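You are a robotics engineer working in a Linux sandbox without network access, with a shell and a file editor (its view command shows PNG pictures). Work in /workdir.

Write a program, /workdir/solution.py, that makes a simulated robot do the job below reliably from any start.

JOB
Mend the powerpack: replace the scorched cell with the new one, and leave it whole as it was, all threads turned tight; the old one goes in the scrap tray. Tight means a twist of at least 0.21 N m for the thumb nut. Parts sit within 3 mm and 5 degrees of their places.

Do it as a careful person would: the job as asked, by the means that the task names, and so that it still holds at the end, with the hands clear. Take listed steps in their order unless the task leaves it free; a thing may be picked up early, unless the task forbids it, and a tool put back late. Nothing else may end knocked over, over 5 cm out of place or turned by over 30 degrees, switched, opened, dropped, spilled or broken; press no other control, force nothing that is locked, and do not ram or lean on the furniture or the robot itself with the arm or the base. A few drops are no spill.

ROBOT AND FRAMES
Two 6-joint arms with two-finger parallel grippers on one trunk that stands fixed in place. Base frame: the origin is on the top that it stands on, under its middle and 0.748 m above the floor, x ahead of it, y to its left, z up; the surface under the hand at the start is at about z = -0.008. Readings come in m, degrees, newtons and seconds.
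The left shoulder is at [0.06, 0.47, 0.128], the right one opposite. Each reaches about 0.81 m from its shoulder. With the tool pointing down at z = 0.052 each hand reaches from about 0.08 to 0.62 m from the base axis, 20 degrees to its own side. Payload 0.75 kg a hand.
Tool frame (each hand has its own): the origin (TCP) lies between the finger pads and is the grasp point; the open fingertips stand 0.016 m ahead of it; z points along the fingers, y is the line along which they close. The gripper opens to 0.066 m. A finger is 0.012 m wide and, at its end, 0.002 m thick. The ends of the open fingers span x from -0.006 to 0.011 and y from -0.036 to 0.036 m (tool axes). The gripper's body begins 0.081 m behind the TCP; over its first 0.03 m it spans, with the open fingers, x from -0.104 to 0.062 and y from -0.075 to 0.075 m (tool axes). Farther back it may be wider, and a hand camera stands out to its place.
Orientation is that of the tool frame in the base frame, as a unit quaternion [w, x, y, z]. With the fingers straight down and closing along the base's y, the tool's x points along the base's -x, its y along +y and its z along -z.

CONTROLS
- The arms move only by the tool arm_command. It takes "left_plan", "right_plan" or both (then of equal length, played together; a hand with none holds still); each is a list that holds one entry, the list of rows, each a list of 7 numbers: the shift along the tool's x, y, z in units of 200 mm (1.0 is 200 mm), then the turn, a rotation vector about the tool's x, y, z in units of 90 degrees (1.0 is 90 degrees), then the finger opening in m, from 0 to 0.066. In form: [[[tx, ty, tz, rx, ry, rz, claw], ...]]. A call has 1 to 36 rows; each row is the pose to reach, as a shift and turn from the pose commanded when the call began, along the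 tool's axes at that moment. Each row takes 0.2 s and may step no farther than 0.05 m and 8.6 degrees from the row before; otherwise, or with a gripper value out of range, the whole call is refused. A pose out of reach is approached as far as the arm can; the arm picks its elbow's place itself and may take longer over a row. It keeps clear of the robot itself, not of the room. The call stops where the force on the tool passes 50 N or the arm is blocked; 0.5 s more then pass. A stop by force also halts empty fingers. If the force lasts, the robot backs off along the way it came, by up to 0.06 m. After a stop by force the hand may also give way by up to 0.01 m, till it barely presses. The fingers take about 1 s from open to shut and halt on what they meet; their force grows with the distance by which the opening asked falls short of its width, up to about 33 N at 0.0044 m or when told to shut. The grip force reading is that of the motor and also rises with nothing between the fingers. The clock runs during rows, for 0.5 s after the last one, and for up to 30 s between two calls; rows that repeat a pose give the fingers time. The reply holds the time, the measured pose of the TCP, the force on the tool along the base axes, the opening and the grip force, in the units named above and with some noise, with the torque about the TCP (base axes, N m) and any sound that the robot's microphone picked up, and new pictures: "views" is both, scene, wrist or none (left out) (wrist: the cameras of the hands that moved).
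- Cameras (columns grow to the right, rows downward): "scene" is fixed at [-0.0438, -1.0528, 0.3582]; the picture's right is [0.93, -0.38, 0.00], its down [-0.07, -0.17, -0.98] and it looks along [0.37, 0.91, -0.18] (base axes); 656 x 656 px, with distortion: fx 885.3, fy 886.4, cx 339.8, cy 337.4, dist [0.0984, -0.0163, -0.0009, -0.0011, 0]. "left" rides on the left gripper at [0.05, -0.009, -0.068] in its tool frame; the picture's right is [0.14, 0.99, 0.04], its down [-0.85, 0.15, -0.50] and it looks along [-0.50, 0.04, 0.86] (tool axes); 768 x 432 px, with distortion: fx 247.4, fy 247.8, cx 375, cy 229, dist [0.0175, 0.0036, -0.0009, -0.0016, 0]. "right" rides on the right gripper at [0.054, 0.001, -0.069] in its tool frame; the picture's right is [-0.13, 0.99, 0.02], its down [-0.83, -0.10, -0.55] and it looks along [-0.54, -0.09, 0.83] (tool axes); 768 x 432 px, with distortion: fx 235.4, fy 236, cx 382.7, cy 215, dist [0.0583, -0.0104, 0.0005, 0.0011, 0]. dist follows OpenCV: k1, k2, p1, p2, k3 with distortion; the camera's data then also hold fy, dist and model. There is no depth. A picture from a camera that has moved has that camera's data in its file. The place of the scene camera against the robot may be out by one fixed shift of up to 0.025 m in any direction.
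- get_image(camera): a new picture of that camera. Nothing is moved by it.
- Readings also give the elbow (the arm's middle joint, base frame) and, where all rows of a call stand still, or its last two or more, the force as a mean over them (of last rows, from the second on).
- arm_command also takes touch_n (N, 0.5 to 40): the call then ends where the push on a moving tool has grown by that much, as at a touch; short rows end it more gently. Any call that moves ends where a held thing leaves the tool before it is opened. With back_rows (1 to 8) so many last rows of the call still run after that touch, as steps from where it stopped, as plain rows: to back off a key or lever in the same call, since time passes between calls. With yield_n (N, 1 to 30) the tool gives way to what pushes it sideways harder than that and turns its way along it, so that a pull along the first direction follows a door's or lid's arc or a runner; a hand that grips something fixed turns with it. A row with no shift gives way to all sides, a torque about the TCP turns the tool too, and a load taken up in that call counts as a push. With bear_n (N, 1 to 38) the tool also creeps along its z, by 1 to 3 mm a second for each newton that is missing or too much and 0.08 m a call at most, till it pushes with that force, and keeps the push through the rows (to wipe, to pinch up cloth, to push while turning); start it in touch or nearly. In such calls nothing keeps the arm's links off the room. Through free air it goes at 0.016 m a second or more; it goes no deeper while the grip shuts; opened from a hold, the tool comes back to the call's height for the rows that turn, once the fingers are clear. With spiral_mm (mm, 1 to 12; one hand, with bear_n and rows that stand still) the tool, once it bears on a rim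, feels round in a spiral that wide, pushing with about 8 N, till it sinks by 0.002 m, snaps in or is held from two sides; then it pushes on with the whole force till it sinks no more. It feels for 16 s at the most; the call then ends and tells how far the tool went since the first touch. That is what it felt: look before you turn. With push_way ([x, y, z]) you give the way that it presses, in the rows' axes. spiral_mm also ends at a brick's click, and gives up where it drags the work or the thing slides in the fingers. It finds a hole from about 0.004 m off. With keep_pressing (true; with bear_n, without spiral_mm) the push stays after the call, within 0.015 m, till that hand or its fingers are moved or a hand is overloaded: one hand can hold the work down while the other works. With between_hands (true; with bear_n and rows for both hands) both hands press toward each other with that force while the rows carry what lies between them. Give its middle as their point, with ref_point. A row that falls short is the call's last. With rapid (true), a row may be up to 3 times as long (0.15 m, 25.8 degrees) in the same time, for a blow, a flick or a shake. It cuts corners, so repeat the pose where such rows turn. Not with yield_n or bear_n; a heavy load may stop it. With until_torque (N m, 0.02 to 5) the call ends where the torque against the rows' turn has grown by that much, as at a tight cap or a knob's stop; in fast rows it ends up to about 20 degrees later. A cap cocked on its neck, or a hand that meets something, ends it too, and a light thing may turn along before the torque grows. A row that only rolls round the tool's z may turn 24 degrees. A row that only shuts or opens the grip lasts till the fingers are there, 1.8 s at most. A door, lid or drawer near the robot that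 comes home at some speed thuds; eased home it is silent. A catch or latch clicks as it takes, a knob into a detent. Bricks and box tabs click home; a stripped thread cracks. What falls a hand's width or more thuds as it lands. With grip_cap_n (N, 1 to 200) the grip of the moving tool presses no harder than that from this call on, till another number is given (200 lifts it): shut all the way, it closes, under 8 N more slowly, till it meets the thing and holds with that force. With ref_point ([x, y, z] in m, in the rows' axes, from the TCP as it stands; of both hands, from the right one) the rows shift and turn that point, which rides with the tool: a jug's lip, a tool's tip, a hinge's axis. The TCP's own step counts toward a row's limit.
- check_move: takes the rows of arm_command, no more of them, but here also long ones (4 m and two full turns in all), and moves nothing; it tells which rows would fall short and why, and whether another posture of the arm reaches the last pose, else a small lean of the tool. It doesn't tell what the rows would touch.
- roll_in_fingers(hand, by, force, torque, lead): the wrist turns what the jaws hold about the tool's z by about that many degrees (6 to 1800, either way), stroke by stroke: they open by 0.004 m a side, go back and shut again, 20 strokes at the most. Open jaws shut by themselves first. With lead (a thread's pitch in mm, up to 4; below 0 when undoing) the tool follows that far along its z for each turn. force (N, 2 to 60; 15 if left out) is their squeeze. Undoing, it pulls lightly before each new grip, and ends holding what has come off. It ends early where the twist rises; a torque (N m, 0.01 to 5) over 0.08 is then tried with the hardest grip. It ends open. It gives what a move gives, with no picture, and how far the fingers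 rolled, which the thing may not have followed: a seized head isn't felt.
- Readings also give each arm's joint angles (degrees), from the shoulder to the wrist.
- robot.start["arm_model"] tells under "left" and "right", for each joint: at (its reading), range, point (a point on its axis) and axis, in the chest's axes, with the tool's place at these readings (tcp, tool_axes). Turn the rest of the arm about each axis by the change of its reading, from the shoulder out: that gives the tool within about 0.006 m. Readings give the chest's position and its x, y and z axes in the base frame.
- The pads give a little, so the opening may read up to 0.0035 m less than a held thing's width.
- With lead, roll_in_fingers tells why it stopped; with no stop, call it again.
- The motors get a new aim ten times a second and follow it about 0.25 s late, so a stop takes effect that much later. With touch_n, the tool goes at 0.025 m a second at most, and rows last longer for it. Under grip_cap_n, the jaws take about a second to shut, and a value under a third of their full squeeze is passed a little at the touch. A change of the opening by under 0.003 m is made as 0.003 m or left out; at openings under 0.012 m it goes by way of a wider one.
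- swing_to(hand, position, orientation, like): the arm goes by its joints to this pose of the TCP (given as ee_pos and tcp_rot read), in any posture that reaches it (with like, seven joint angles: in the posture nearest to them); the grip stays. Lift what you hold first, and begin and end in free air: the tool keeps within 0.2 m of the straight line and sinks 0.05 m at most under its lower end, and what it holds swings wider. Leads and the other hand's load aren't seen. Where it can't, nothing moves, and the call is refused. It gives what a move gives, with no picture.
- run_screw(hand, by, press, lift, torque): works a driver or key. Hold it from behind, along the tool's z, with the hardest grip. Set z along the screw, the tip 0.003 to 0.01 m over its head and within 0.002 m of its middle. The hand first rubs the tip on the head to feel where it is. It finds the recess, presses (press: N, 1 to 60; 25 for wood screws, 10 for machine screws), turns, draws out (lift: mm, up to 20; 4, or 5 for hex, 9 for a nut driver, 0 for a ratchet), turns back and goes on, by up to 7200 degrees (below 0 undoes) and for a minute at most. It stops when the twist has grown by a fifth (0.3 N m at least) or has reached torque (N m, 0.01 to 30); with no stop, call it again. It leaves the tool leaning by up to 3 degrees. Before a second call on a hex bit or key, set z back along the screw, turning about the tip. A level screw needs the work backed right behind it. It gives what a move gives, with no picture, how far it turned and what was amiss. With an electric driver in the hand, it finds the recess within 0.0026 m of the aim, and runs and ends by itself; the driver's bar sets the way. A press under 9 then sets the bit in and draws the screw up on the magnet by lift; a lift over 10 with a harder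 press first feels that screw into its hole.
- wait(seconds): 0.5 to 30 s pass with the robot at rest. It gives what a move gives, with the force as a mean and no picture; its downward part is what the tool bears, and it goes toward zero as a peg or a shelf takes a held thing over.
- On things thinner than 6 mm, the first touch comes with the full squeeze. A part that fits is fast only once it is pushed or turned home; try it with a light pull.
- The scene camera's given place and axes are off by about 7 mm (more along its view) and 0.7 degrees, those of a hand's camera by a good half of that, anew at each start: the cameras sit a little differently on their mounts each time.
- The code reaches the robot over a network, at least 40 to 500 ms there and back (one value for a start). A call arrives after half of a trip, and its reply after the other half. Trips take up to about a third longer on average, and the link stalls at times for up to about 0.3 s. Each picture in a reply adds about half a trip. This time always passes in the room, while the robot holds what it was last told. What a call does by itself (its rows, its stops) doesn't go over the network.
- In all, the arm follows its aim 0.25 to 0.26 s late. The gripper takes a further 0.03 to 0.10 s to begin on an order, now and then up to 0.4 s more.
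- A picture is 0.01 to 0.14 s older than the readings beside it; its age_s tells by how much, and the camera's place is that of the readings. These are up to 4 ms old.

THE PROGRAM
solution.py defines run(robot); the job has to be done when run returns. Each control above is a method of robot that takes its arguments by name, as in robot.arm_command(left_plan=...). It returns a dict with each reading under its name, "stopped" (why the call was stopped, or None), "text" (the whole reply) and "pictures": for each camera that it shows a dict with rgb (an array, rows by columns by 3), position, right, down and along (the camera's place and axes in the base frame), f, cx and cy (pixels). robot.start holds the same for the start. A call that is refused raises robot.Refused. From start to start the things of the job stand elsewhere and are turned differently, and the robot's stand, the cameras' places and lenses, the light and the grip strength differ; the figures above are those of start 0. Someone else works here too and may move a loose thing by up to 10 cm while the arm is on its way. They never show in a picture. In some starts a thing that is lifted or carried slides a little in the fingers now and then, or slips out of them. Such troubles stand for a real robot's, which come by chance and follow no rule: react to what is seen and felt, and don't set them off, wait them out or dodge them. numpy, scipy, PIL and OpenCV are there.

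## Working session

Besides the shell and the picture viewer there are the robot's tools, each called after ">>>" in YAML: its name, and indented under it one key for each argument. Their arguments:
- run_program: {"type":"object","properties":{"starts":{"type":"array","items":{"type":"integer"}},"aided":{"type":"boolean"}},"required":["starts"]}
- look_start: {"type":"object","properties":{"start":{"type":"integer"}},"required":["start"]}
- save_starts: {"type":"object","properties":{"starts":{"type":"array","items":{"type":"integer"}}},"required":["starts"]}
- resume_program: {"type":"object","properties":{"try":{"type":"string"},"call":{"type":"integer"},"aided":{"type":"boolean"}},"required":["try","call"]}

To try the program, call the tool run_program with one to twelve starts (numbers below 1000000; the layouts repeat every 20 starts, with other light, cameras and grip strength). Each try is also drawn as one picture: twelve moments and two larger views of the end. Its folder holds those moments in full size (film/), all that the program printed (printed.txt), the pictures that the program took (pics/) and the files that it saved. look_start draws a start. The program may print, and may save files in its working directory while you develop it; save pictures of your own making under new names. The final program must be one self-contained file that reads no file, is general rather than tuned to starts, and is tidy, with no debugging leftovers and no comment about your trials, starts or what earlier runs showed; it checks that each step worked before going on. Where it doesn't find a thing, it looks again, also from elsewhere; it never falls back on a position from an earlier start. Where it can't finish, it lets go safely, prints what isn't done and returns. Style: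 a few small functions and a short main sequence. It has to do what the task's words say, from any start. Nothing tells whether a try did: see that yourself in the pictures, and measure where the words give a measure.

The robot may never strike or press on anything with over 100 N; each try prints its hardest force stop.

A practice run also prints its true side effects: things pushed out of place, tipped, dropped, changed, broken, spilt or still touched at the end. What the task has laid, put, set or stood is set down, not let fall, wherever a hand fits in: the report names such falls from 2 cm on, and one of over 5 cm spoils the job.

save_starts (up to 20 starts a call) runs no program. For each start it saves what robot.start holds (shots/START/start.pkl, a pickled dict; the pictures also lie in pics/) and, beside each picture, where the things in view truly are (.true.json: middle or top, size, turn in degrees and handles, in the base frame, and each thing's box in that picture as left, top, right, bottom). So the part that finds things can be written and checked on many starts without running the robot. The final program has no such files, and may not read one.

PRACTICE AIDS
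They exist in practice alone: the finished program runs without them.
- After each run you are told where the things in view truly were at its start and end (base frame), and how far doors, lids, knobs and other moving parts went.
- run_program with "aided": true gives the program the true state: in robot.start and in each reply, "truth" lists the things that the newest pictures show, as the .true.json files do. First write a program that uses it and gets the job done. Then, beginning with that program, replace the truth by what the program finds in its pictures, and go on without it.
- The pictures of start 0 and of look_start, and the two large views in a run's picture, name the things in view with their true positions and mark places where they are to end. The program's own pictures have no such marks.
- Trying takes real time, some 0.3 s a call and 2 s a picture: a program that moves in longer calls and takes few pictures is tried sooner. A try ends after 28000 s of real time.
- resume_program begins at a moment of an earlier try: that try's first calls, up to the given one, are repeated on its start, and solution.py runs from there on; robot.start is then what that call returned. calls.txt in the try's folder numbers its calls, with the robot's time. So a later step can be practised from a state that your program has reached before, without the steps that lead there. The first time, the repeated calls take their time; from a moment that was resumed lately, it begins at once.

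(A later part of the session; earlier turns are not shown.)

View /tmp/a.png

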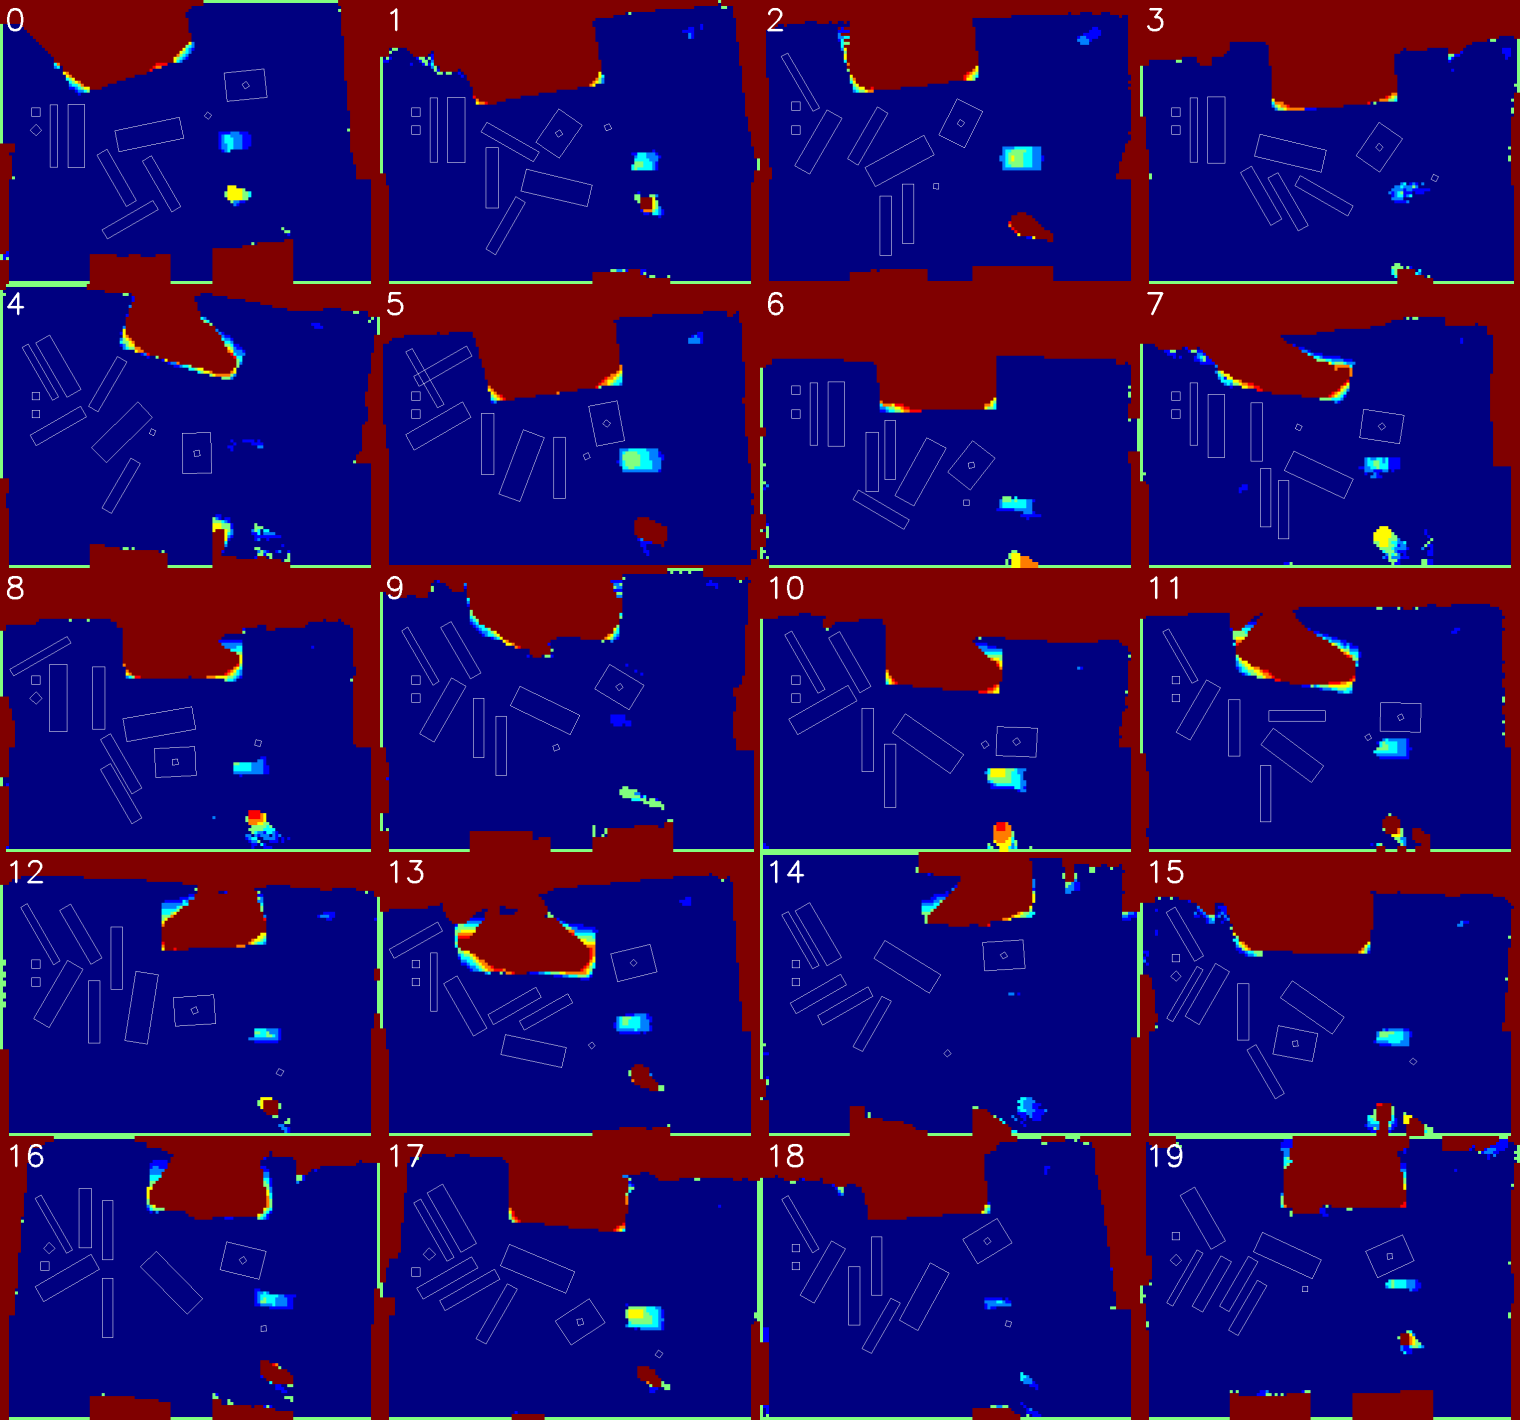

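```bash
cd /workdir; wc -l src/*.py; cat src/10_geometry.py src/20_shapes.py
```

```text
  102 src/10_geometry.py
  215 src/20_shapes.py
  202 src/30_vision.py
  249 src/40_arm.py
   66 src/45_calib.py
  204 src/50_bench.py
  126 src/55_survey.py
  281 src/60_skills.py
  115 src/70_job.py
 1560 total
"""Mend the powerpack: strip it down, swap the scorched cell and build it up again.

Things are found by fitting edge models to the hand cameras' pictures. Each arm
is first calibrated on the pack, as its readings are some degrees off.
Poses are 4x4 matrices in metres; shapes are given in millimetres.
"""
from collections import namedtuple
from copy import copy
from functools import cached_property
from itertools import product

import cv2
import numpy as np
from numpy.linalg import inv, norm
from scipy.ndimage import distance_transform_edt, grey_opening, map_coordinates
from scipy.optimize import least_squares
from scipy.spatial import ConvexHull
from scipy.spatial.transform import Rotation

MM = 0.001
DEG = np.pi / 180
OPEN = 0.066
CHANCE = np.random.default_rng(0)


class Trouble(Exception):
    """A step did not work out."""


class Stopped(Trouble):
    """A motion was cut short."""


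# ---------------------------------------------------------------- geometry

def pose(place=(0, 0, 0), turn=(0, 0, 0)):
    T = np.eye(4)
    T[:3, :3] = cv2.Rodrigues(np.array(turn, float))[0]
    T[:3, 3] = place
    return T


def flat(x=0.0, y=0.0, z=0.0, yaw=0.0):
    return pose((x, y, z), (0, 0, yaw))


def down(place, yaw=0.0, lean=0.0):
    """A hand that points down, its camera facing along yaw, leaning that way."""
    return flat(*place, yaw) @ pose(turn=(0, np.pi - lean, 0))


def twist(T):
    return np.r_[T[:3, 3], Rotation.from_matrix(T[:3, :3]).as_rotvec()]


def carry(T, points):
    return np.asarray(points) @ T[:3, :3].T + T[:3, 3]


def lattice(*axes):
    return np.stack(np.meshgrid(*axes, indexing="ij"), -1).reshape(-1, len(axes))


def unit(v):
    return v / np.maximum(norm(v, axis=-1, keepdims=True), 1e-12)


def wrap(angle, period=2 * np.pi):
    return (angle + period / 2) % period - period / 2


def yaw_of(T):
    return np.arctan2(T[1, 0], T[0, 0])


def tilt_of(T):
    return np.arccos(np.clip(T[2, 2], -1, 1))


def level(T, z=None):
    return flat(T[0, 3], T[1, 3], T[2, 3] if z is None else z, yaw_of(T))


def apart(A, B):
    return norm(A[:2, 3] - B[:2, 3])


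def gap_between(A, B):
    """The shift and turn from A to B in base axes."""
    return np.r_[B[:3, 3] - A[:3, 3], Rotation.from_matrix(B[:3, :3] @ A[:3, :3].T).as_rotvec()]


def stride(A, B):
    """How far two poses lie apart on the table, a turn counting as at the end of the pack."""
    return norm(gap_between(A, B) * (1, 1, 0, 0, 0, 0.1))


def between(A, B, share):
    step = twist(inv(A) @ B) * share
    return A @ pose(step[:3], step[3:])


# ---------------------------------------------------------------- shapes

def ring(radius, x=0.0, y=0.0, corners=24):
    a = (np.arange(corners) + 0.5) * 2 * np.pi / corners
    return np.c_[x + radius * np.cos(a), y + radius * np.sin(a)]


def rect(length, width, x=0.0, y=0.0):
    return np.array([(1, 1), (-1, 1), (-1, -1), (1, -1)]) * (length / 2, width / 2) + (x, y)


def prism(outline, foot, top, rounding=0.0, creases=False):
    """A convex solid: its planes, and its edges (ends, both faces' normals, crease flag, radius)."""
    n = len(outline)
    low, high = (np.c_[outline, np.full(n, z)] * MM for z in (foot, top))
    up = np.tile((0, 0, 1.0), (n, 1))
    side = unit(np.cross(np.roll(low, -1, 0) - low, up))
    planes = np.r_[np.c_[side, (side * low).sum(1)], [(0, 0, 1, top * MM), (0, 0, -1, -foot * MM)]]
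    planes[:, 3] -= 0.3 * rounding * MM
    flag, radius = np.full(n, creases), np.full(n, rounding * MM)
    return planes, np.r_[np.c_[high, np.roll(high, -1, 0), up, side, flag, radius],
                         np.c_[low, np.roll(low, -1, 0), -up, side, flag, radius],
                         np.c_[low, high, side, np.roll(side, 1, 0), flag & (n <= 8), radius * (n == 4)]]


def mark(outline, z, facing=1.0):
    """An outline on a face, such as the rim of a hole."""
    points = np.c_[outline, np.full(len(outline), z)] * MM
    normal = np.tile((0, 0, facing), (len(outline), 1))
    return None, np.c_[points, np.roll(points, -1, 0), normal, normal, np.tile((1, 0), (len(outline), 1))]


def hull(points):
    planes = np.unique(ConvexHull(np.array(points) * MM).equations.round(7), axis=0)
    return planes * (1, 1, 1, -1), np.zeros((0, 14))


def fingers(gap):
    """The fingers' bulk, with the outline of their tips as the hand's camera sees it."""
    bulk = ([(11, -1, 15.5), (-1, -1, 15.5), (11.5, 2.5, 15.5), (-1, 2.5, 15.5), (20, 20, -25),
             (20, 2.5, -25), (-32, 7, -75), (-32, 45, -75), (20, 45, -75), (20, 7, -75)],
            [(20, 6, -22), (20, 22, -22), (27, 42, -36), (27, 8, -36), (30, 48, -75), (30, 7, -75),
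             (-8, 48, -75), (-8, 10, -22)])
    lines = (((8.9, 0, 14.3), (-1.1, 0, 14.3)), ((-1.1, 0, 14.3), (-14.6, 3.6, -25)),
             ((8.9, 1.1, 14.3), (13.5, 10.7, -8)))
    both = [lambda p, side=side: (np.array(p) + (0, gap / 2 / MM, 0)) * (1, side, 1) for side in (1, -1)]
    edges = [np.r_[put(line).ravel() * MM, 1, 0, 0, 1, 0, 0, 1, 0] for put in both for line in lines]
    return [hull(put(points)) for put in both for points in bulk], [(None, np.array(edges))]


def holes(z):
    return [mark(ring(3.4, x), z) for x in STUDS]


def moved(pieces, x=0.0, z=0.0):
    shift = np.array([x, 0, z]) * MM
    return [(None if planes is None else np.c_[planes[:, :3], planes[:, 3] + planes[:, :3] @ shift],
             edges + np.r_[shift, shift, np.zeros(8)]) for planes, edges in pieces]


ENDS = (1, -1)
STUDS = (88.0, -88.0)
STUD_TOP = 129.5
SEATS = (np.arange(6) - 2.5) * 25
SHAPES = {
    "base": [prism(rect(220, 72), 0, 10, 0.7)] + [prism(ring(2.45, x), 10, 129.2) for x in STUDS]
            + [prism(ring(11.3, x), 10, 28) for x in SEATS],
    "bar": [prism(rect(196, 36), 0, 8, 0.6, True), mark(rect(140, 8.1), 8)] + holes(8),
    "pad": [prism(rect(196, 36), 0, 10, 0.6, True)] + holes(10),
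    "board": [prism(rect(196, 40), 0, 3, 1.3)] + [prism(ring(7, x), 3, 13, 0, True) for x in STUDS] + holes(13)
             + [prism(rect(16, 30, 55 * e), 3, 12.2, 0.4, True) for e in ENDS]
             + [prism(rect(14, 22, 20 * e), 3, 10.1, 0.3) for e in ENDS],
    "hood": [prism(rect(212, 56), 0, 99, 0.7, True)] + holes(99),
    "handle": [prism(rect(85, 24), 22.4, 34, 3.1)] + [prism(rect(11.6, 24, 48.4 * e), 0, 34, 3) for e in ENDS]
              + [prism(rect(50, 24, 79 * e), 0, 8, 1.2) for e in ENDS] + holes(8),
    "nut": [prism(ring(14.5, corners=8), 4, 17, 0, True), prism(ring(7.5), 0, 4, 0, True), mark(ring(3.2), 17)],
    "cell": [prism(ring(9), 0.5, 63, 0.7), mark(ring(7.25), 64), mark(ring(3.8), 64.8)],
    "tray": [prism(rect(135, 96), 0, 29)],
    "mast": [prism(ring(48), -10, 50), prism(ring(30), 50, 120)]
            + [prism(rect(100, 70, 65 - 0.8 * z), z, z + 50) for z in range(120, 450, 50)],
    "arm's foot": [prism(rect(320, 215, -50), -10, 15), prism(ring(75), 15, 80), prism(ring(50), 80, 300)],
}
SHAPES["old cell"] = SHAPES["cell"]
ON_PACK = dict(SHAPES, nut=[prism(ring(13.9), 4, 17), mark(ring(3.2), 17)])

# A thing is pinched at a height where it has a width, the fingers opening wider by the clearance.
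# A plate may be pinched anywhere within its play, and also edgewise, at a height where it has a thickness.
Pinch = namedtuple("Pinch", "height width clearance symmetry play edge thickness", defaults=(1, 0, 0, 0))
PINCHES = {
    "bar": Pinch(8.5, 36, 16, 1, 65, 4, 8), "pad": Pinch(10, 36, 16, 1, 65, 5, 10),
    "board": Pinch(5.5, 40, 16, 1, 73, 1.5, 3), "handle": Pinch(23, 24, 18, 1, 46, 28, 11.6),
    "hood": Pinch(76, 56, 14, 1, 40), "pack": Pinch(90, 56, 14), "nut": Pinch(10.5, 27, 9, 8),
    "cell": Pinch(44, 18, 22, 18), "old cell": Pinch(44, 18, 22, 18),
}


class Body:
    """A rigid thing: convex solids and edges, a pose, a size factor and its home (x, z) on the pack."""

    support = 0.35  # the share of its edges that a picture has to show
    free = 0.0  # how far a nut is sure to turn before it bears
    astray = False  # whether it has left the place where it was last seen or put

    def __init__(self, kind, T=np.eye(4), size=1.0, pieces=None, home=None):
        self.kind, self.T, self.size, self.home = kind, T, size, home
        self.shape(pieces or SHAPES[kind])

    def shape(self, pieces):
        self.pieces = pieces
        self.solids = [planes for planes, _ in pieces if planes is not None]
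        self.edges = np.vstack([edges for _, edges in pieces])

    def filling(self, counts=(7, 2, 3), margin=-6 * MM):
        """A lattice that fills its bounding box, in its own frame."""
        corners = self.edges[:, :3]
        return lattice(*map(np.linspace, corners.min(0) - margin, corners.max(0) + margin, counts))

    @property
    def pinch(self):
        return PINCHES[self.kind]

    @property
    def middle(self):
        return self.world(self.filling().mean(0))

    def foot(self, T):
        """The height of its lowest point at that pose."""
        return carry(T, self.edges[:, :3] * self.size)[:, 2].min()

    def tumbles(self, T):
        """The pose rolled over in steps; the nut, whose bulk shows no heading, also faces all ways."""
        centre = pose(self.filling().mean(0) * self.size)
        if self.kind == "nut":
            turns = [(roll, yaw) for roll in (0, 180) for yaw in (0, 22)] + [(90, yaw) for yaw in range(0, 360, 30)]
            T = level(T @ centre) @ inv(centre)
        else:
            turns = [(roll, 0) for roll in range(0, 360, 30)]
        return [T @ centre @ flat(yaw=yaw) @ pose(turn=(roll, 0, 0)) @ inv(centre) for roll, yaw in np.radians(turns)]

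    def patches(self):
        """Kinds of colour, each with the points that show it."""
        return [(self.kind, self.filling())]

    def local(self, points):
        return carry(inv(self.T), points) / self.size

    def world(self, points):
        return carry(self.T, np.asarray(points) * self.size)

    def distance(self, points):
        """How near the points come to the boxes round its pieces."""
        points = self.local(points).reshape(-1, 3)
        boxes = [(edges[:, :3].min(0), edges[:, :3].max(0)) for planes, edges in self.pieces if planes is not None]
        return self.size * min(norm(points - points.clip(*box), axis=1).min() for box in boxes)

    def hides(self, eye, points):
        """Which of the points lie behind this body as seen from the eye."""
        eye = self.local(eye)
        rays = self.local(points) - eye
        hidden = np.zeros(len(points), bool)
        for planes in self.solids:
            slope = rays @ planes[:, :3].T + 1e-15
            meets = (planes[:, 3] - 0.3 * MM - planes[:, :3] @ eye) / slope
            hidden |= np.where(slope < 0, meets, 0).max(1) < np.where(slope > 0, meets, 1).min(1)
        return hidden

    def outline(self, eye, spacing):
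        """Points and directions, in its own frame, along the edges that face the eye."""
        eye, edges = self.local(eye), self.edges
        sight, one, two = eye - edges[:, :3], edges[:, 6:9], edges[:, 9:12]
        facing = sum((sight * normal).sum(1) > 0 for normal in (one, two))
        rim = unit(np.cross(sight, edges[:, 3:6] - edges[:, :3]))
        outward = unit(np.where(facing[:, None] == 1, rim * (rim * (one + two)).sum(1, keepdims=True), one + two))
        ends = edges[:, :6] + np.tile(edges[:, 13:] * (outward - one - two), 2)
        first, last = np.hsplit(ends[(facing == 1) | (facing * edges[:, 12] > 0)], 2)
        lengths = norm(unit(first - eye) - unit(last - eye), axis=1)
        starts = np.r_[0, np.cumsum(lengths)]
        along = np.arange(spacing / 2, starts[-1], spacing)
        k = np.searchsorted(starts, along) - 1
        spans = last[k] - first[k]
        return first[k] + spans * ((along - starts[k]) / lengths[k])[:, None], unit(spans)


class Pack(Body):
    """The base together with the parts that sit on it at present."""

    def __init__(self):
        super().__init__("pack", pieces=SHAPES["base"])
        self.cells = [Body("cell", home=(x, 10)) for x in SEATS]
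        self.layers = [Body(kind, home=(0, z))
                       for kind, z in (("bar", 75), ("pad", 83), ("board", 93), ("hood", 10), ("handle", 109))]
        self.nuts = [Body("nut", home=(x, 117)) for x in STUDS]
        self.stack(self.cells + self.layers + self.nuts)

    def stack(self, parts):
        self.parts, self.support = parts, 0.52 if self.layers[0] in parts else 0.42
        self.shape(SHAPES["base"] + [piece for part in parts for piece in moved(ON_PACK[part.kind], *part.home)])

    def patches(self):
        covers = [k for k, part in enumerate(self.parts) if part in self.layers[:4]]
        return [(part.kind, part.filling() + np.insert(part.home, 1, 0) * MM) for part in self.parts[covers[-1]:]] \
            if covers else [("base", Body("base", pieces=SHAPES["base"][:1]).filling())]

    def seat(self, part):
        x, z = np.array(part.home) * MM * self.size
        return self.T @ flat(x, 0, z)

    def seats(self, part):
        """Whether the part lies in its seat; a nut may ride on the top of its stud."""
        gap = gap_between(self.seat(part), part.T)
        in_line = part.pinch.symmetry > 1 or abs(wrap(gap[5], np.pi)) < 4 * DEG
        low = gap[2] < (12 if part in self.nuts else 5) * MM
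        return in_line and low and norm(gap[:2]) < 5 * MM and tilt_of(part.T) < 12 * DEG
```

```bash
cd /workdir; cat src/50_bench.py
```

```text
# ---------------------------------------------------------------- the bench

ROOM = 0.022
VOXEL = 0.01
AXES = np.arange(-0.15, 0.8, VOXEL), np.arange(-0.63, 0.631, VOXEL), np.arange(0, 0.5, VOXEL)
DETOURS = lattice((0, 1.2, -1.2, 2.4, -2.4), (0, 0.03, 0.06, 0.1, 0.15, -0.05), (0, 0.03, 0.06, 0.1), (0, 0.4, -0.4))
HAND = MM * np.vstack([lattice(*map(np.linspace, *box)) for box in (  # corners and counts of points
    ((-25, -75, -110), (25, 75, -77), (4, 10, 2)), ((-35, -35, -220), (35, 35, -140), (2, 2, 3)),
    ((-104, -22, -145), (-45, 22, -95), (4, 3, 2)), ((40, -15, -80), (62, 15, -56), (2, 2, 2)),
    ((-20, -60, -55), (26, 60, -36), (3, 7, 2)), ((-12, -38, -15), (16, 38, -15), (2, 5, 1)),
    ((-3, -24, 0), (11, 24, 15), (2, 3, 2)))])


def roomiest(options, room, enough=ROOM):
    """The first of the options that has room enough, or else the one with the most."""
    most, choice = 2 * MM, None
    for option in options:
        gap = room(option)
        if gap >= enough:
            return option
        if gap > most:
            most, choice = gap, option
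    if choice is None:
        raise Trouble("there is no room for the hand")
    return choice


def least(gaps):
    """The least of the gaps, not looking past the first that is shut."""
    smallest = np.inf
    for gap in gaps:
        smallest = min(smallest, gap)
        if gap < 2 * MM:
            break
    return smallest


def hold_on(part, lean=0.0, shift=0.0, turn=0.0, roll=0.0):
    """The hand's pose in the frame of the part that it holds; rolled to the side, it holds it edgewise."""
    height, out = (part.pinch.edge, part.pinch.width / 2 - 8) if roll else (part.pinch.height, 0)
    pinch = pose(np.array([shift, 0, height]) * part.size * MM, (roll, 0, 0)) @ down((0, 0, out * MM), turn, lean)
    return pinch @ flat((-1 if part.kind == "nut" else -3) * MM, 0, -8 * MM)


def all_holds(part):
    """The holds on a part as it lies, those first that bring it nearest to standing."""
    if part.pinch.symmetry > 1:
        return [hold_on(part, lean) for lean in np.radians([25, 0, -25, 45, -45, 135, -135, 90, -90])]
    shifts = np.array([0, 0.5, -0.5, 1, -1]) * part.pinch.play
    leans, rolls = np.radians([0, 25, -25, 45, -45, 180]), np.radians([0, 90, -90] if part.pinch.edge else [0])
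    holds = [hold_on(part, lean, shift, *rest) for shift, lean, *rest in product(shifts, leans, (0, np.pi), rolls)]
    return [hold for hold in holds if abs((part.T @ hold)[2, 1]) < 0.72]


def attitude(part, hold):
    """How a part is laid down from that hold: on its foot, or as near to that as the hand can lean."""
    x, y, z = -hold[:3, 2]
    if part.pinch.symmetry > 1:
        T = pose(turn=(0, -np.sign(x) * np.pi / 2 * (z < 0.5), 0))
    else:
        roll, most = np.arctan2(y, z), (62 if part.kind == "handle" else 45) * DEG
        T = pose(turn=((roll - np.clip(roll, -most, most)), 0, 0))
    return flat(z=-part.foot(T)) @ T


class Bench:
    """The arms, the known things on the table, and a map of all else that stands there."""

    def __init__(self, robot):
        self.arms = self.left, self.right = Arm(robot, "left", 0), Arm(robot, "right", 25 * DEG)
        self.pack, self.tray, self.new, self.old = Pack(), Body("tray"), Body("cell"), None
        self.things, self.fixtures, self.clutter, self.origin = [], [], None, None

    @property
    def table(self):
        return self.pack.T[2, 3] if self.origin is None else self.origin[2, 3]

    def others(self, *bodies):
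        return [thing for thing in self.things if thing not in bodies]

    def nearest(self, place, favourite=None):
        return min(self.arms, key=lambda arm: abs(norm(place - arm.shoulder) - 0.35) - 0.15 * (arm is favourite))

    def stands(self, thing):
        return tilt_of(thing.T) < DEG and thing.T[2, 3] < self.table + 6 * MM

    def attach(self, part):
        self.things.remove(part)
        self.pack.stack(self.pack.parts + [part])

    def detach(self, part, astray=False):
        self.things.append(part)
        self.pack.stack([other for other in self.pack.parts if other is not part])
        part.free, part.astray = 0.0, astray

    def carve(self, views):
        """Map the clutter: space is free where two views show bare table through it."""
        feet = [flat(*(arm.shoulder + arm.errors[6:9])[:2]) for arm in self.arms]
        self.fixtures = [Body("mast", pose(self.right.errors[6:9] / 2))] + [Body("arm's foot", T) for T in feet]
        ground = lattice(*AXES[:2], [self.table])
        heights = np.full((len(views), len(ground)), 1.0)
        for (view, height), z in product(zip(views, heights), AXES[2][28::-2]):
            free = view.read(view.bare, ground + (0, 0, z)) > 0.9
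            free[free] = view.shows(ground[free] + (0, 0, z), self.things[1:] + self.fixtures[:1])
            height[free] = z
        heights = np.sort(heights, axis=0)[1]
        for thing in self.things + self.fixtures:
            box = thing.filling((2, 2, 2), 0.025)
            heights[((thing.local(ground) > box[0]) & (thing.local(ground) < box[-1])).all(1)] = 0
        heights = np.pad(heights.reshape(len(AXES[0]), -1)[1:-1, 1:-1], 1, constant_values=1)
        heights = np.minimum(heights, np.maximum(grey_opening(heights, 3), 0.08))  # thin spikes are mere blind spots
        self.clutter = distance_transform_edt(AXES[2] >= heights[..., None], VOXEL) - VOXEL / 2

    def room(self, points, *skip):
        """How near the points come to anything that stands on the table."""
        voxels = (points - (AXES[0][0], AXES[1][0], self.table)) / VOXEL
        return min([map_coordinates(self.clutter, voxels.T, order=1, mode="nearest").min()]
                   + [thing.distance(points) for thing in self.others(*skip) + self.fixtures])

    def floor_room(self, thing, T):
        return self.room(carry(T, thing.filling((10, 3, 2), 0) * thing.size), thing)

    def hand_room(self, arm, T, *skip):
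        """The room round the hand at T; it counts as less near the ends of the arm's reach."""
        wrist, points = arm.wrist(T), carry(T, HAND)
        spare = ROOM + min(1.3 * (REACH - norm(wrist)), 2 * (norm(wrist[:2]) - NEAR)) + MM
        if spare <= 0 or points[HAND[:, 2] < -0.03, 2].min() < self.table + 2 * MM or arm.joints(T, 8 * DEG) is None:
            return 0
        return min(spare, self.room(points, *skip))

    def access(self, arm, hold, part, T, *skip):
        """The hand's room to hold the part at T, and T turned for it, facing away from the shoulder if it can."""
        count, best = part.pinch.symmetry, (0, T)
        options = [T @ flat(yaw=2 * np.pi * k / count) for k in range(count)]
        for option in sorted(options, key=lambda option: (option @ hold)[:2, 0] @ (T[:2, 3] - arm.shoulder[:2])):
            if best[0] < ROOM and (count == 1 or abs((option @ hold)[2, 1]) < 0.15):
                gap = self.hand_room(arm, option @ hold, part, *skip)
                best = (gap, option) if gap > best[0] else best
        return best

    def spot(self, part, *users):
        """A free place for the part, well away from the pack, that suits each pair of arm and hold."""
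        places = lattice(np.arange(0.04, 0.6, 0.02), np.arange(-0.52, 0.53, 0.015), [self.table],
                         np.radians([0] if part.pinch.symmetry > 1 else range(-150, 31, 30)))
        arms = {arm for arm, _ in users}
        for arm in arms:
            radii = norm(places[:, :2] - arm.shoulder[:2], axis=1)
            places = places[(radii > 0.24) & (radii < (0.48 if len(arms) == 1 else 0.57 + 0.2 * arm.lean))]
        places = places[np.argsort(0.03 * np.abs(places[:, 3]) - places[:, 1] + 0.1 * np.abs(places[:, 0] - 0.36))]

        def gaps(T):
            yield self.floor_room(part, T)
            yield from (self.access(*user, part, T)[0] for user in users)

        return self.access(*users[0], part, roomiest((flat(*place) for place in places), lambda T: least(gaps(T))))[1]

    def travel(self, arm, goal):
        self.park(*(other for other in self.arms if other is not arm))
        self.swing(arm, goal)

    def swing(self, arm, goal):
        """Rise, swing across at the lowest height that is clear, and come down to the goal."""
        start, points = arm.hand, HAND
        if arm.load:
            points = np.r_[HAND, carry(arm.grip, arm.load.filling((10, 3, 3), 0) * arm.load.size - (0, 0, 0.012))]
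        low = max(start[2, 3], goal[2, 3])

        def across(z, radius):
            ends = (start, REACH), (start, radius), (goal, radius), (goal, REACH)
            return [arm.joints(arm.within(T, z, span), 0) for T, span in ends]

        def room(way):
            path = across(*way)
            if any(q is None for q in path):
                return 0
            path = [q for a, b in zip(path, path[1:]) for q in np.linspace(a, b, int(norm(a - b) / 0.07) + 1)]
            swept = np.vstack([carry(arm.true(q), points) for q in path])
            return max(min(self.room(swept, arm.load), swept[:, 2].min() - self.table + 0.01), way[0] / 100)

        way = roomiest([(z, radius) for radius in (REACH, 0.36, 0.28) for z in np.arange(low, max(low + MM, 0.35), 0.03)], room)
        up, back = ([arm.solve(arm.within(T, z)) for z in np.arange(T[2, 3], way[0], 0.03)[1:]] for T in (start, goal))
        arm.follow(up + across(*way) + back[::-1] + [arm.solve(goal)])

    def park(self, *arms):
        for arm in arms:
            rest = down(arm.out(0, 0.25, 0.3))
            if norm(gap_between(arm.hand, rest)[:3]) > 0.04:
                self.swing(arm, rest)

    def view(self, arm, point, yaw, height=0.11, lean=0.0):
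        """Look at the point from above, facing along yaw, from as near as there is room."""
        arm.claw = 0 if arm.load else OPEN
        T = down(point, yaw, lean) @ flat(height / 4, 0, -height)
        options = (arm.within(flat(*point, turn + veer) @ flat(*-point) @ T, T[2, 3] + rise, norm(arm.wrist(T)[:2]) - draw)
                   for veer, draw, rise, turn in DETOURS)

        def room(option):
            sight = unit(carry(inv(option @ arm.mount), point)) @ (0, -0.2, 0.98)
            return min(self.hand_room(arm, option), ROOM + 0.05 * (sight - 0.9))

        self.travel(arm, roomiest(options, room))
        return arm.look()
```

```bash
cd /workdir; cat src/60_skills.py src/70_job.py
```

```text
# ---------------------------------------------------------------- handling

IN_SEAT = np.array([2 * MM, 2 * MM, 1.5 * MM, 0.5 * DEG, 0.5 * DEG, 10 * DEG])
PECKS = MM * np.r_[[(0, 0)], ring(1.5, corners=6), ring(2.8, corners=9)]
STROKE = 315 * DEG
BEARING, TIGHT = 0.18, 0.29  # twists as the wrist reads them, with about 0.05 N m of its own friction
HOLD_DOWN = 22.0


def aim_in_seat(bench, view, part):
    """Correct the pose of a part on the pack by the view."""
    last, pack, nut = part.T, copy(bench.pack), part.kind == "nut"
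    pack.stack([other for other in pack.parts if other is not part])
    shifts = lattice([0], [0], (0, 3 * MM, 6 * MM), (0, 0.4))[:6 if nut else 1]
    guesses = [guess for shift in shifts for guess in around(last @ flat(*shift), 1.5 * MM)]
    if not match([view], part, guesses, [pack], IN_SEAT) and nut:
        bench.detach(part, astray=True)
        raise Trouble("the nut is not to be seen on its stud")
    part.T = level(upright(part), last[2, 3] + 2 * MM if nut else None)


def aim_on_table(bench, view, part):
    """Correct the pose of a loose part by the view."""
    last, others = part.T, bench.others(part)
    if bench.stands(part):
        seen = find([view], part, others)
        part.T = upright(part)
    else:
        seen = match([view], part, around(last, 2 * MM), others, np.repeat([MM, 0.5 * DEG], 3), True)
    part.astray = not seen
    if part.astray or apart(part.T, last) > 0.012:
        raise Trouble(f"the {part.kind} has moved")


def grasp(bench, arm, part, hold):
    """Come down on the part, after a last look, and shut the fingers on it."""
    last, pinch = part.T, part.pinch
    arm.span = (pinch.thickness if abs(hold[2, 1]) > 0.5 else pinch.width) * part.size * MM
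    arm.claw = arm.span + pinch.clearance * MM
    bench.travel(arm, arm.true(arm.hover(last @ hold, 0.048)))
    (aim_in_seat if part in bench.pack.parts else aim_on_table)(bench, arm.look(), part)
    if pinch.symmetry > 1:
        spin = yaw_of(inv(part.T) @ last)
        part.T = part.T @ flat(yaw=spin - wrap(spin, np.pi / 4) * (part.kind == "nut"))
    goal = part.T @ hold
    arm.follow([arm.hover(goal, 0.04)])
    arm.settle(goal)
    part.astray = True
    arm.dip(goal)
    if arm.hand[2, 3] > goal[2, 3] + 7 * MM:
        raise Trouble(f"the fingers do not get round the {part.kind}")
    arm.set_claw(0)
    if not arm.holds():
        raise Trouble(f"the fingers missed the {part.kind}")
    part.astray = False


def check_load(arm, *others):
    """Make sure that the load is in the fingers, and see how it sits there; they centre and square it."""
    part = arm.load
    if not arm.holds():
        raise Trouble(f"the {part.kind} has slipped out")
    if abs(arm.grip[1, 1]) < 0.5:
        return None
    square = pose(turn=np.cross(arm.grip[:3, 1], (0, np.sign(arm.grip[1, 1]), 0))) @ arm.grip
    arm.grip = flat(y=-square[1, 3]) @ square
    view, lengthwise = arm.look(), 0.15 * MM if part.pinch.play else 2 * MM
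    slides = np.arange(0, part.filling(margin=7 * MM)[:, 2].max() - part.pinch.height * MM, 3 * MM)
    match([view], part, [flat(z=-slide) @ part.T for slide in slides], others,
          np.array([lengthwise, 0.3 * MM, 2 * MM, 0.5 * DEG, 1.5 * DEG, 0.3 * DEG]))
    arm.grip = inv(arm.hand) @ part.T
    return view


def lift(bench, arm):
    """Raise the load slowly, and clear of the studs if it is over the pack."""
    part, pack = arm.load, bench.pack
    part.T = arm.hand @ arm.grip
    over = pack.distance(part.world(part.filling()) * (1, 1, 0)) < 0.012
    rise = bench.table + (STUD_TOP * pack.size + 20 if over else 40) * MM - part.foot(part.T)
    if rise > 0 and over:
        arm.slide(flat(z=rise) @ arm.hand)
    elif rise > 0:
        arm.follow([arm.hover(arm.hand, rise)], 0.008)
    check_load(arm)


def set_down(arm, T, tolerance):
    """Lower the load till it rests, and let go if that is at T's height."""
    goal = T @ inv(arm.grip)
    for depth in np.arange(0, tolerance, 4 * MM):
        arm.dip(flat(z=-depth) @ goal, press=PRESS)
        if arm.rests():
            break
    if not arm.rests() or abs(arm.hand[2, 3] - goal[2, 3]) > tolerance:
        raise Trouble(f"the {arm.load.kind} does not come to rest where it should")
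    arm.load.T = flat(*(arm.hand - goal)[:2, 3]) @ T
    let_go(arm)


def let_go(arm):
    part, arm.load = arm.load, None
    arm.set_claw(max(arm.gap, arm.span) + (part.pinch.clearance if part else 10) * MM)


def lay(bench, arm, T):
    bench.travel(arm, arm.true(arm.hover(T @ inv(arm.grip), 0.04)))
    check_load(arm)
    arm.follow([arm.hover(T @ inv(arm.grip), 0.03)])
    arm.load.astray = tilt_of(T) > DEG
    set_down(arm, T, 0.012)
    if abs(arm.hand[2, 1]) > 0.3:  # a finger lies under the part
        arm.slide(flat(*(-0.04 * unit(arm.hand[:2, 2])), 3 * MM) @ arm.hand)


def lay_aside(bench, arm, *users):
    """Lay the load on a free place, as near to standing as its hold allows."""
    tilt = attitude(arm.load, inv(arm.grip))
    lay(bench, arm, bench.spot(arm.load, (arm, tilt @ inv(arm.grip)), *users) @ tilt)


def at_seat(bench, part, way):
    """The part's pose in its seat, turned as the hand faces there: for a nut, ready to turn it that way."""
    T = bench.pack.seat(part)
    bearing = bench.left.bearing(T[:3, 3])
    roll = -way * 143 * DEG if part.kind == "nut" else wrap(yaw_of(T) + np.pi * (part.home[0] < 0) - bearing)
    return flat(*T[:3, 3], bearing + np.clip(roll, -167 * DEG, 167 * DEG))


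def pick_up(bench, arm, hold, part):
    """Pick the part up from the table."""
    part.T = bench.access(arm, hold, part, part.T)[1]
    grasp(bench, arm, part, hold)
    arm.load, arm.grip = part, inv(arm.hand) @ part.T
    lift(bench, arm)


def fetch(bench, arm, part):
    """Take the part; if it has tumbled or is out of the arm's reach, it is first set out by any hand and hold."""
    if part in bench.pack.parts:
        return take_out(bench, part)
    plain = arm, hold_on(part, arm.lean)
    for _ in range(4):
        locate(bench, bench.nearest(part.middle, arm), part)
        if bench.stands(part) and bench.access(*plain, part, part.T)[0] > ROOM / 3:
            return pick_up(bench, *plain, part)
        helper, hold = roomiest([(other, hold) for hold in all_holds(part) for other in bench.arms],
                                lambda user: bench.access(*user, part, part.T)[0], ROOM / 2)
        pick_up(bench, helper, hold, part)
        lay_aside(bench, helper, plain)
    raise Trouble(f"the {arm.side} hand cannot get at the {part.kind}")


def grasp_in_seat(bench, part, way):
    locate(bench, bench.left, bench.pack)
    part.T = at_seat(bench, part, way)
    grasp(bench, bench.left, part, hold_on(part))


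def take_out(bench, part):
    """Take the part off the pack."""
    arm, pack = bench.left, bench.pack
    grasp_in_seat(bench, part, 1)
    if part in pack.nuts:
        unscrew(arm, part, pack.seat(part))
    bench.detach(part)
    arm.load, arm.grip = part, inv(arm.hand) @ part.T
    lift(bench, arm)


def stroke(arm, nut, turn, height, force=0.0):
    """Turn the nut that far, or as far as the wrist goes, and return the twist.

    The shoulder bears toward the height. The force presses the pack on the table, lest it turn along.
    """
    if np.sign(turn) * arm.aim[5] > STROKE / 2 - 8 * DEG:
        regrip(arm, np.sign(turn))
    if not arm.holds():
        raise Trouble("the nut has left the fingers")
    start = arm.steady(np.clip((arm.hand[2, 3] - height) / (1.5 * MM), -0.7, 1.6) * (not force))
    turn = np.clip(start[5] + turn, -STROKE / 2, STROKE / 2) - start[5]
    aims = np.linspace(start, start + turn * ROLL, int(abs(turn) / (23 * DEG)) + 2)
    press = -force * arm.forward(arm.q)[1][2] / STIFFNESS
    nut.free += turn
    arm.play([start + press / 2] * bool(force) + [*(aims + press), aims[-1] + press])
    twist = abs(arm.reply[arm.side + "_wrist_torque"][2])
    if force:
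        arm.play([aims[-1] + press / 2, aims[-1]])
    return twist


def regrip(arm, way):
    """Open, roll back by whole flats of the nut, and shut again."""
    back = list(np.linspace(arm.steady(), arm.steady() - way * STROKE * ROLL, 15))
    arm.play(back[:1] * 2 + back + back[-1:] * 2, [0, 0] + [arm.gap + 0.01] * 16 + [0])


def unscrew(arm, nut, seat):
    """Turn the gripped nut off its thread, the hand rising with it."""
    top = (seat @ hold_on(nut))[2, 3] + 7.5 * MM * nut.size
    if not any(stroke(arm, nut, 22 * DEG, top, HOLD_DOWN) < BEARING for _ in range(4)):
        raise Trouble("the nut does not come loose")
    for height in np.minimum(arm.hand[2, 3] + 0.9 * MM * np.arange(1, 11), top):
        stroke(arm, nut, STROKE, height)
    nut.T = flat(*arm.hand[:2, 3], seat[2, 3] + 7.5 * MM * nut.size, yaw_of(arm.hand) + np.pi)


def tighten(arm, nut):
    """Screw the gripped nut down: by whole strokes while it is sure to run free, then feeling the twist."""
    height, twists = arm.hand[2, 3], [0]
    while min(twists[-2:]) < BEARING or np.mean(twists[-2:]) < TIGHT:
        if nut.free < -9 * STROKE or min(twists[-6:]) > BEARING:
            raise Trouble("the nut does not come tight")
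        if twists[-1] < BEARING:
            twists.append(stroke(arm, nut, -max(nut.free, 18 * DEG), height))
        else:
            twists.append(stroke(arm, nut, -12 * DEG, height, HOLD_DOWN))
    let_go(arm)


def enter(arm, pack, entry, bores):
    """Bring the load to where its bores meet their guides, and feel round till it sinks in."""
    for shift in PECKS:
        goal, point = flat(*shift) @ entry @ inv(arm.grip), carry(arm.grip, bores.mean(0))
        arm.follow([arm.hover(goal, 0.012)])
        arm.settle(goal, point)
        arm.dip(goal, point, PRESS)
        if len(bores) > 1 and arm.hand[2, 3] > goal[2, 3] - 5 * MM:
            arm.wiggle()
        check_load(arm, pack)
        if (carry(entry, bores) - carry(arm.load.T, bores))[:, 2].min() > 3.2 * MM:
            return
    raise Trouble(f"the {arm.load.kind} does not slip into place")


def aim_at_seat(bench, part):
    """Hold the load over its seat and return the seat's pose as it is seen from there."""
    arm, pack = bench.left, bench.pack
    over = flat(z=((STUD_TOP - part.home[1]) * pack.size + 28) * MM)
    bench.travel(arm, over @ at_seat(bench, part, -1) @ inv(arm.grip))
    view = check_load(arm)
    if part not in pack.layers:
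        if not match([view], pack, around(pack.T, 1.5 * MM), [part], IN_SEAT * (0.25, 0.25, 1, 0.3, 0.3, 0.03)):
            raise Trouble("the pack has moved")
        pack.T = upright(pack)
    return at_seat(bench, part, -1)


def mount(bench, part):
    """Fetch the part and slip it into its seat; a nut is started on its thread."""
    arm, pack = bench.left, bench.pack
    locate(bench, arm, pack)
    fetch(bench, arm, part)
    seat = aim_at_seat(bench, part)
    depth, guide = 96 * (part.kind == "hood"), 27.5 if part.kind == "cell" else STUD_TOP
    bores = np.array([(x, 0, depth) for x in (STUDS if part in pack.layers else [0])]) * MM * pack.size
    entry = flat(z=(guide - depth - part.home[1]) * MM * pack.size) @ seat
    if part.kind in ("hood", "cell"):
        arm.settle(level(seat, arm.load.T[2, 3] - 5 * MM) @ inv(arm.grip), arm.grip[:3, 3])
        arm.slide(flat(z=0.02) @ entry @ inv(arm.grip))
    enter(arm, pack, entry, bores)
    if part not in pack.nuts:
        arm.slide(flat(z=8 * MM) @ seat @ inv(arm.grip))
        set_down(arm, seat, 4.5 * MM)
    bench.attach(part)
    if part in pack.nuts:
        arm.load, part.free = None, 6 * STROKE
        stroke(arm, part, -STROKE, seat[2, 3])
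        let_go(arm)


def free_hand(bench, arm):
    """After a mishap, lay aside what the hand still holds, or note where its load went astray."""
    if arm.load and arm.holds():
        lift(bench, arm)
        return lay_aside(bench, arm)
    if arm.load:
        arm.load.T, arm.load.astray = level(arm.hand @ arm.grip, bench.table), True
    if arm.claw == 0:
        let_go(arm)

# ---------------------------------------------------------------- the job

def work_place(bench):
    """The nearest place for the pack where the left hand has room to work on all of it."""
    arm, pack, ghost = bench.left, bench.pack, copy(bench)
    ghost.pack = copy(pack)
    reaches = [(pack.layers[3], 0, 0.17), (pack.layers[0], 0, 0), *product(pack.cells[::5], [0], (0.15, 0)),
               *product(pack.nuts, [0], [0.06]), *product(pack.nuts, np.linspace(-1, 1, 7), [0])]

    def room(T):
        ghost.pack.T = T
        hands = (flat(z=z) @ at_seat(ghost, part, way) @ hold_on(part) for part, way, z in reaches)
        gap = least(bench.hand_room(arm, hand, pack) for hand in hands)
        return gap and min(gap, *(bench.floor_room(pack, between(pack.T, T, k / 4)) * (2 - k / 4) for k in range(1, 5)))

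    shifts = lattice(0.02 * np.arange(-6, 7), 0.02 * np.arange(-4, 10), [0], 15 * DEG * np.arange(-4, 5))
    shifts = shifts[np.argsort(norm(shifts * (1, 1, 1, 0.08), axis=1))]
    return roomiest((flat(x, y) @ pack.T @ flat(yaw=turn) for x, y, _, turn in shifts), room)


def slide_pack(bench, T):
    """Slide the pack along the table, held by its sides; it is too heavy to be lifted."""
    arm, pack = bench.left, bench.pack
    for _ in range(4):
        locate(bench, arm, pack)
        if stride(pack.T, T) < 0.012:
            return
        grasp(bench, arm, pack, hold_on(pack))
        grip = inv(arm.hand) @ pack.T
        arm.haul(level(T, pack.T[2, 3]) @ inv(grip))
        pack.T = level(arm.hand @ grip, bench.table)
        let_go(arm)
    raise Trouble("the pack does not slide to its place")


def bring_pack_into_reach(bench):
    slide_pack(bench, work_place(bench))


def put_pack_back(bench):
    slide_pack(bench, bench.origin)


def take_off(bench, part, *helpers):
    place = bench.spot(part, *((arm, hold_on(part, arm.lean)) for arm in (bench.left, *helpers)))
    fetch(bench, bench.left, part)
    lay(bench, bench.left, place)


def scrap_old_cell(bench):
    def in_tray(arm):
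        floor = level(bench.tray.T, bench.table + 3 * MM)
        places = (bench.access(arm, hold_on(old, arm.lean), old, floor @ flat(x), bench.tray) for x in (0, 0.025, -0.025))
        return max(places, key=lambda place: min(place[0], ROOM))

    old = bench.old = bench.old or find_scorched(bench)
    old.kind = "old cell"
    arm = max(bench.arms, key=lambda arm: min(in_tray(arm)[0], ROOM))
    if arm is bench.right and old in bench.pack.parts:
        take_off(bench, old, arm)
    fetch(bench, arm, old)
    locate(bench, arm, bench.tray)
    lay(bench, arm, in_tray(arm)[1])
    locate(bench, arm, bench.tray)
    if bench.tray.distance(old.world((0, 0, 0.01))):
        raise Trouble("the old cell is not in the tray")


def fit_new_cell(bench):
    bench.new.home = bench.old.home
    put_on(bench, bench.new)


def put_on(bench, part):
    if part not in bench.pack.parts:
        mount(bench, part)
    if part in bench.pack.nuts:
        grasp_in_seat(bench, part, -1)
        tighten(bench.left, part)


def clear_hands(bench):
    bench.park(*bench.arms)


def attempt(bench, step, *parts):
    """Do a step, beginning it anew after a mishap; True once it has worked."""
    for _ in range(8):
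        try:
            for arm in bench.arms:
                free_hand(bench, arm)
            step(bench, *parts)
            return True
        except (Trouble, bench.left.robot.Refused) as trouble:
            print(f"{title(step, *parts)}: {trouble}")
    return False


def title(step, *parts):
    return " ".join(step.__name__.split("_") + [part.kind for part in parts])


def run(robot):
    bench = Bench(robot)
    nuts, layers = bench.pack.nuts, bench.pack.layers
    steps = [(survey,), (bring_pack_into_reach,),
             *[(take_off, part) for part in nuts + layers[::-1]],
             (scrap_old_cell,), (fit_new_cell,),
             *[(put_on, part) for part in layers + nuts[::-1]],
             (put_pack_back,)]
    while steps and attempt(bench, *steps[0]):
        del steps[0]
    attempt(bench, clear_hands)
    if steps:
        print("Not done:", ", ".join(title(*step) for step in steps))
```

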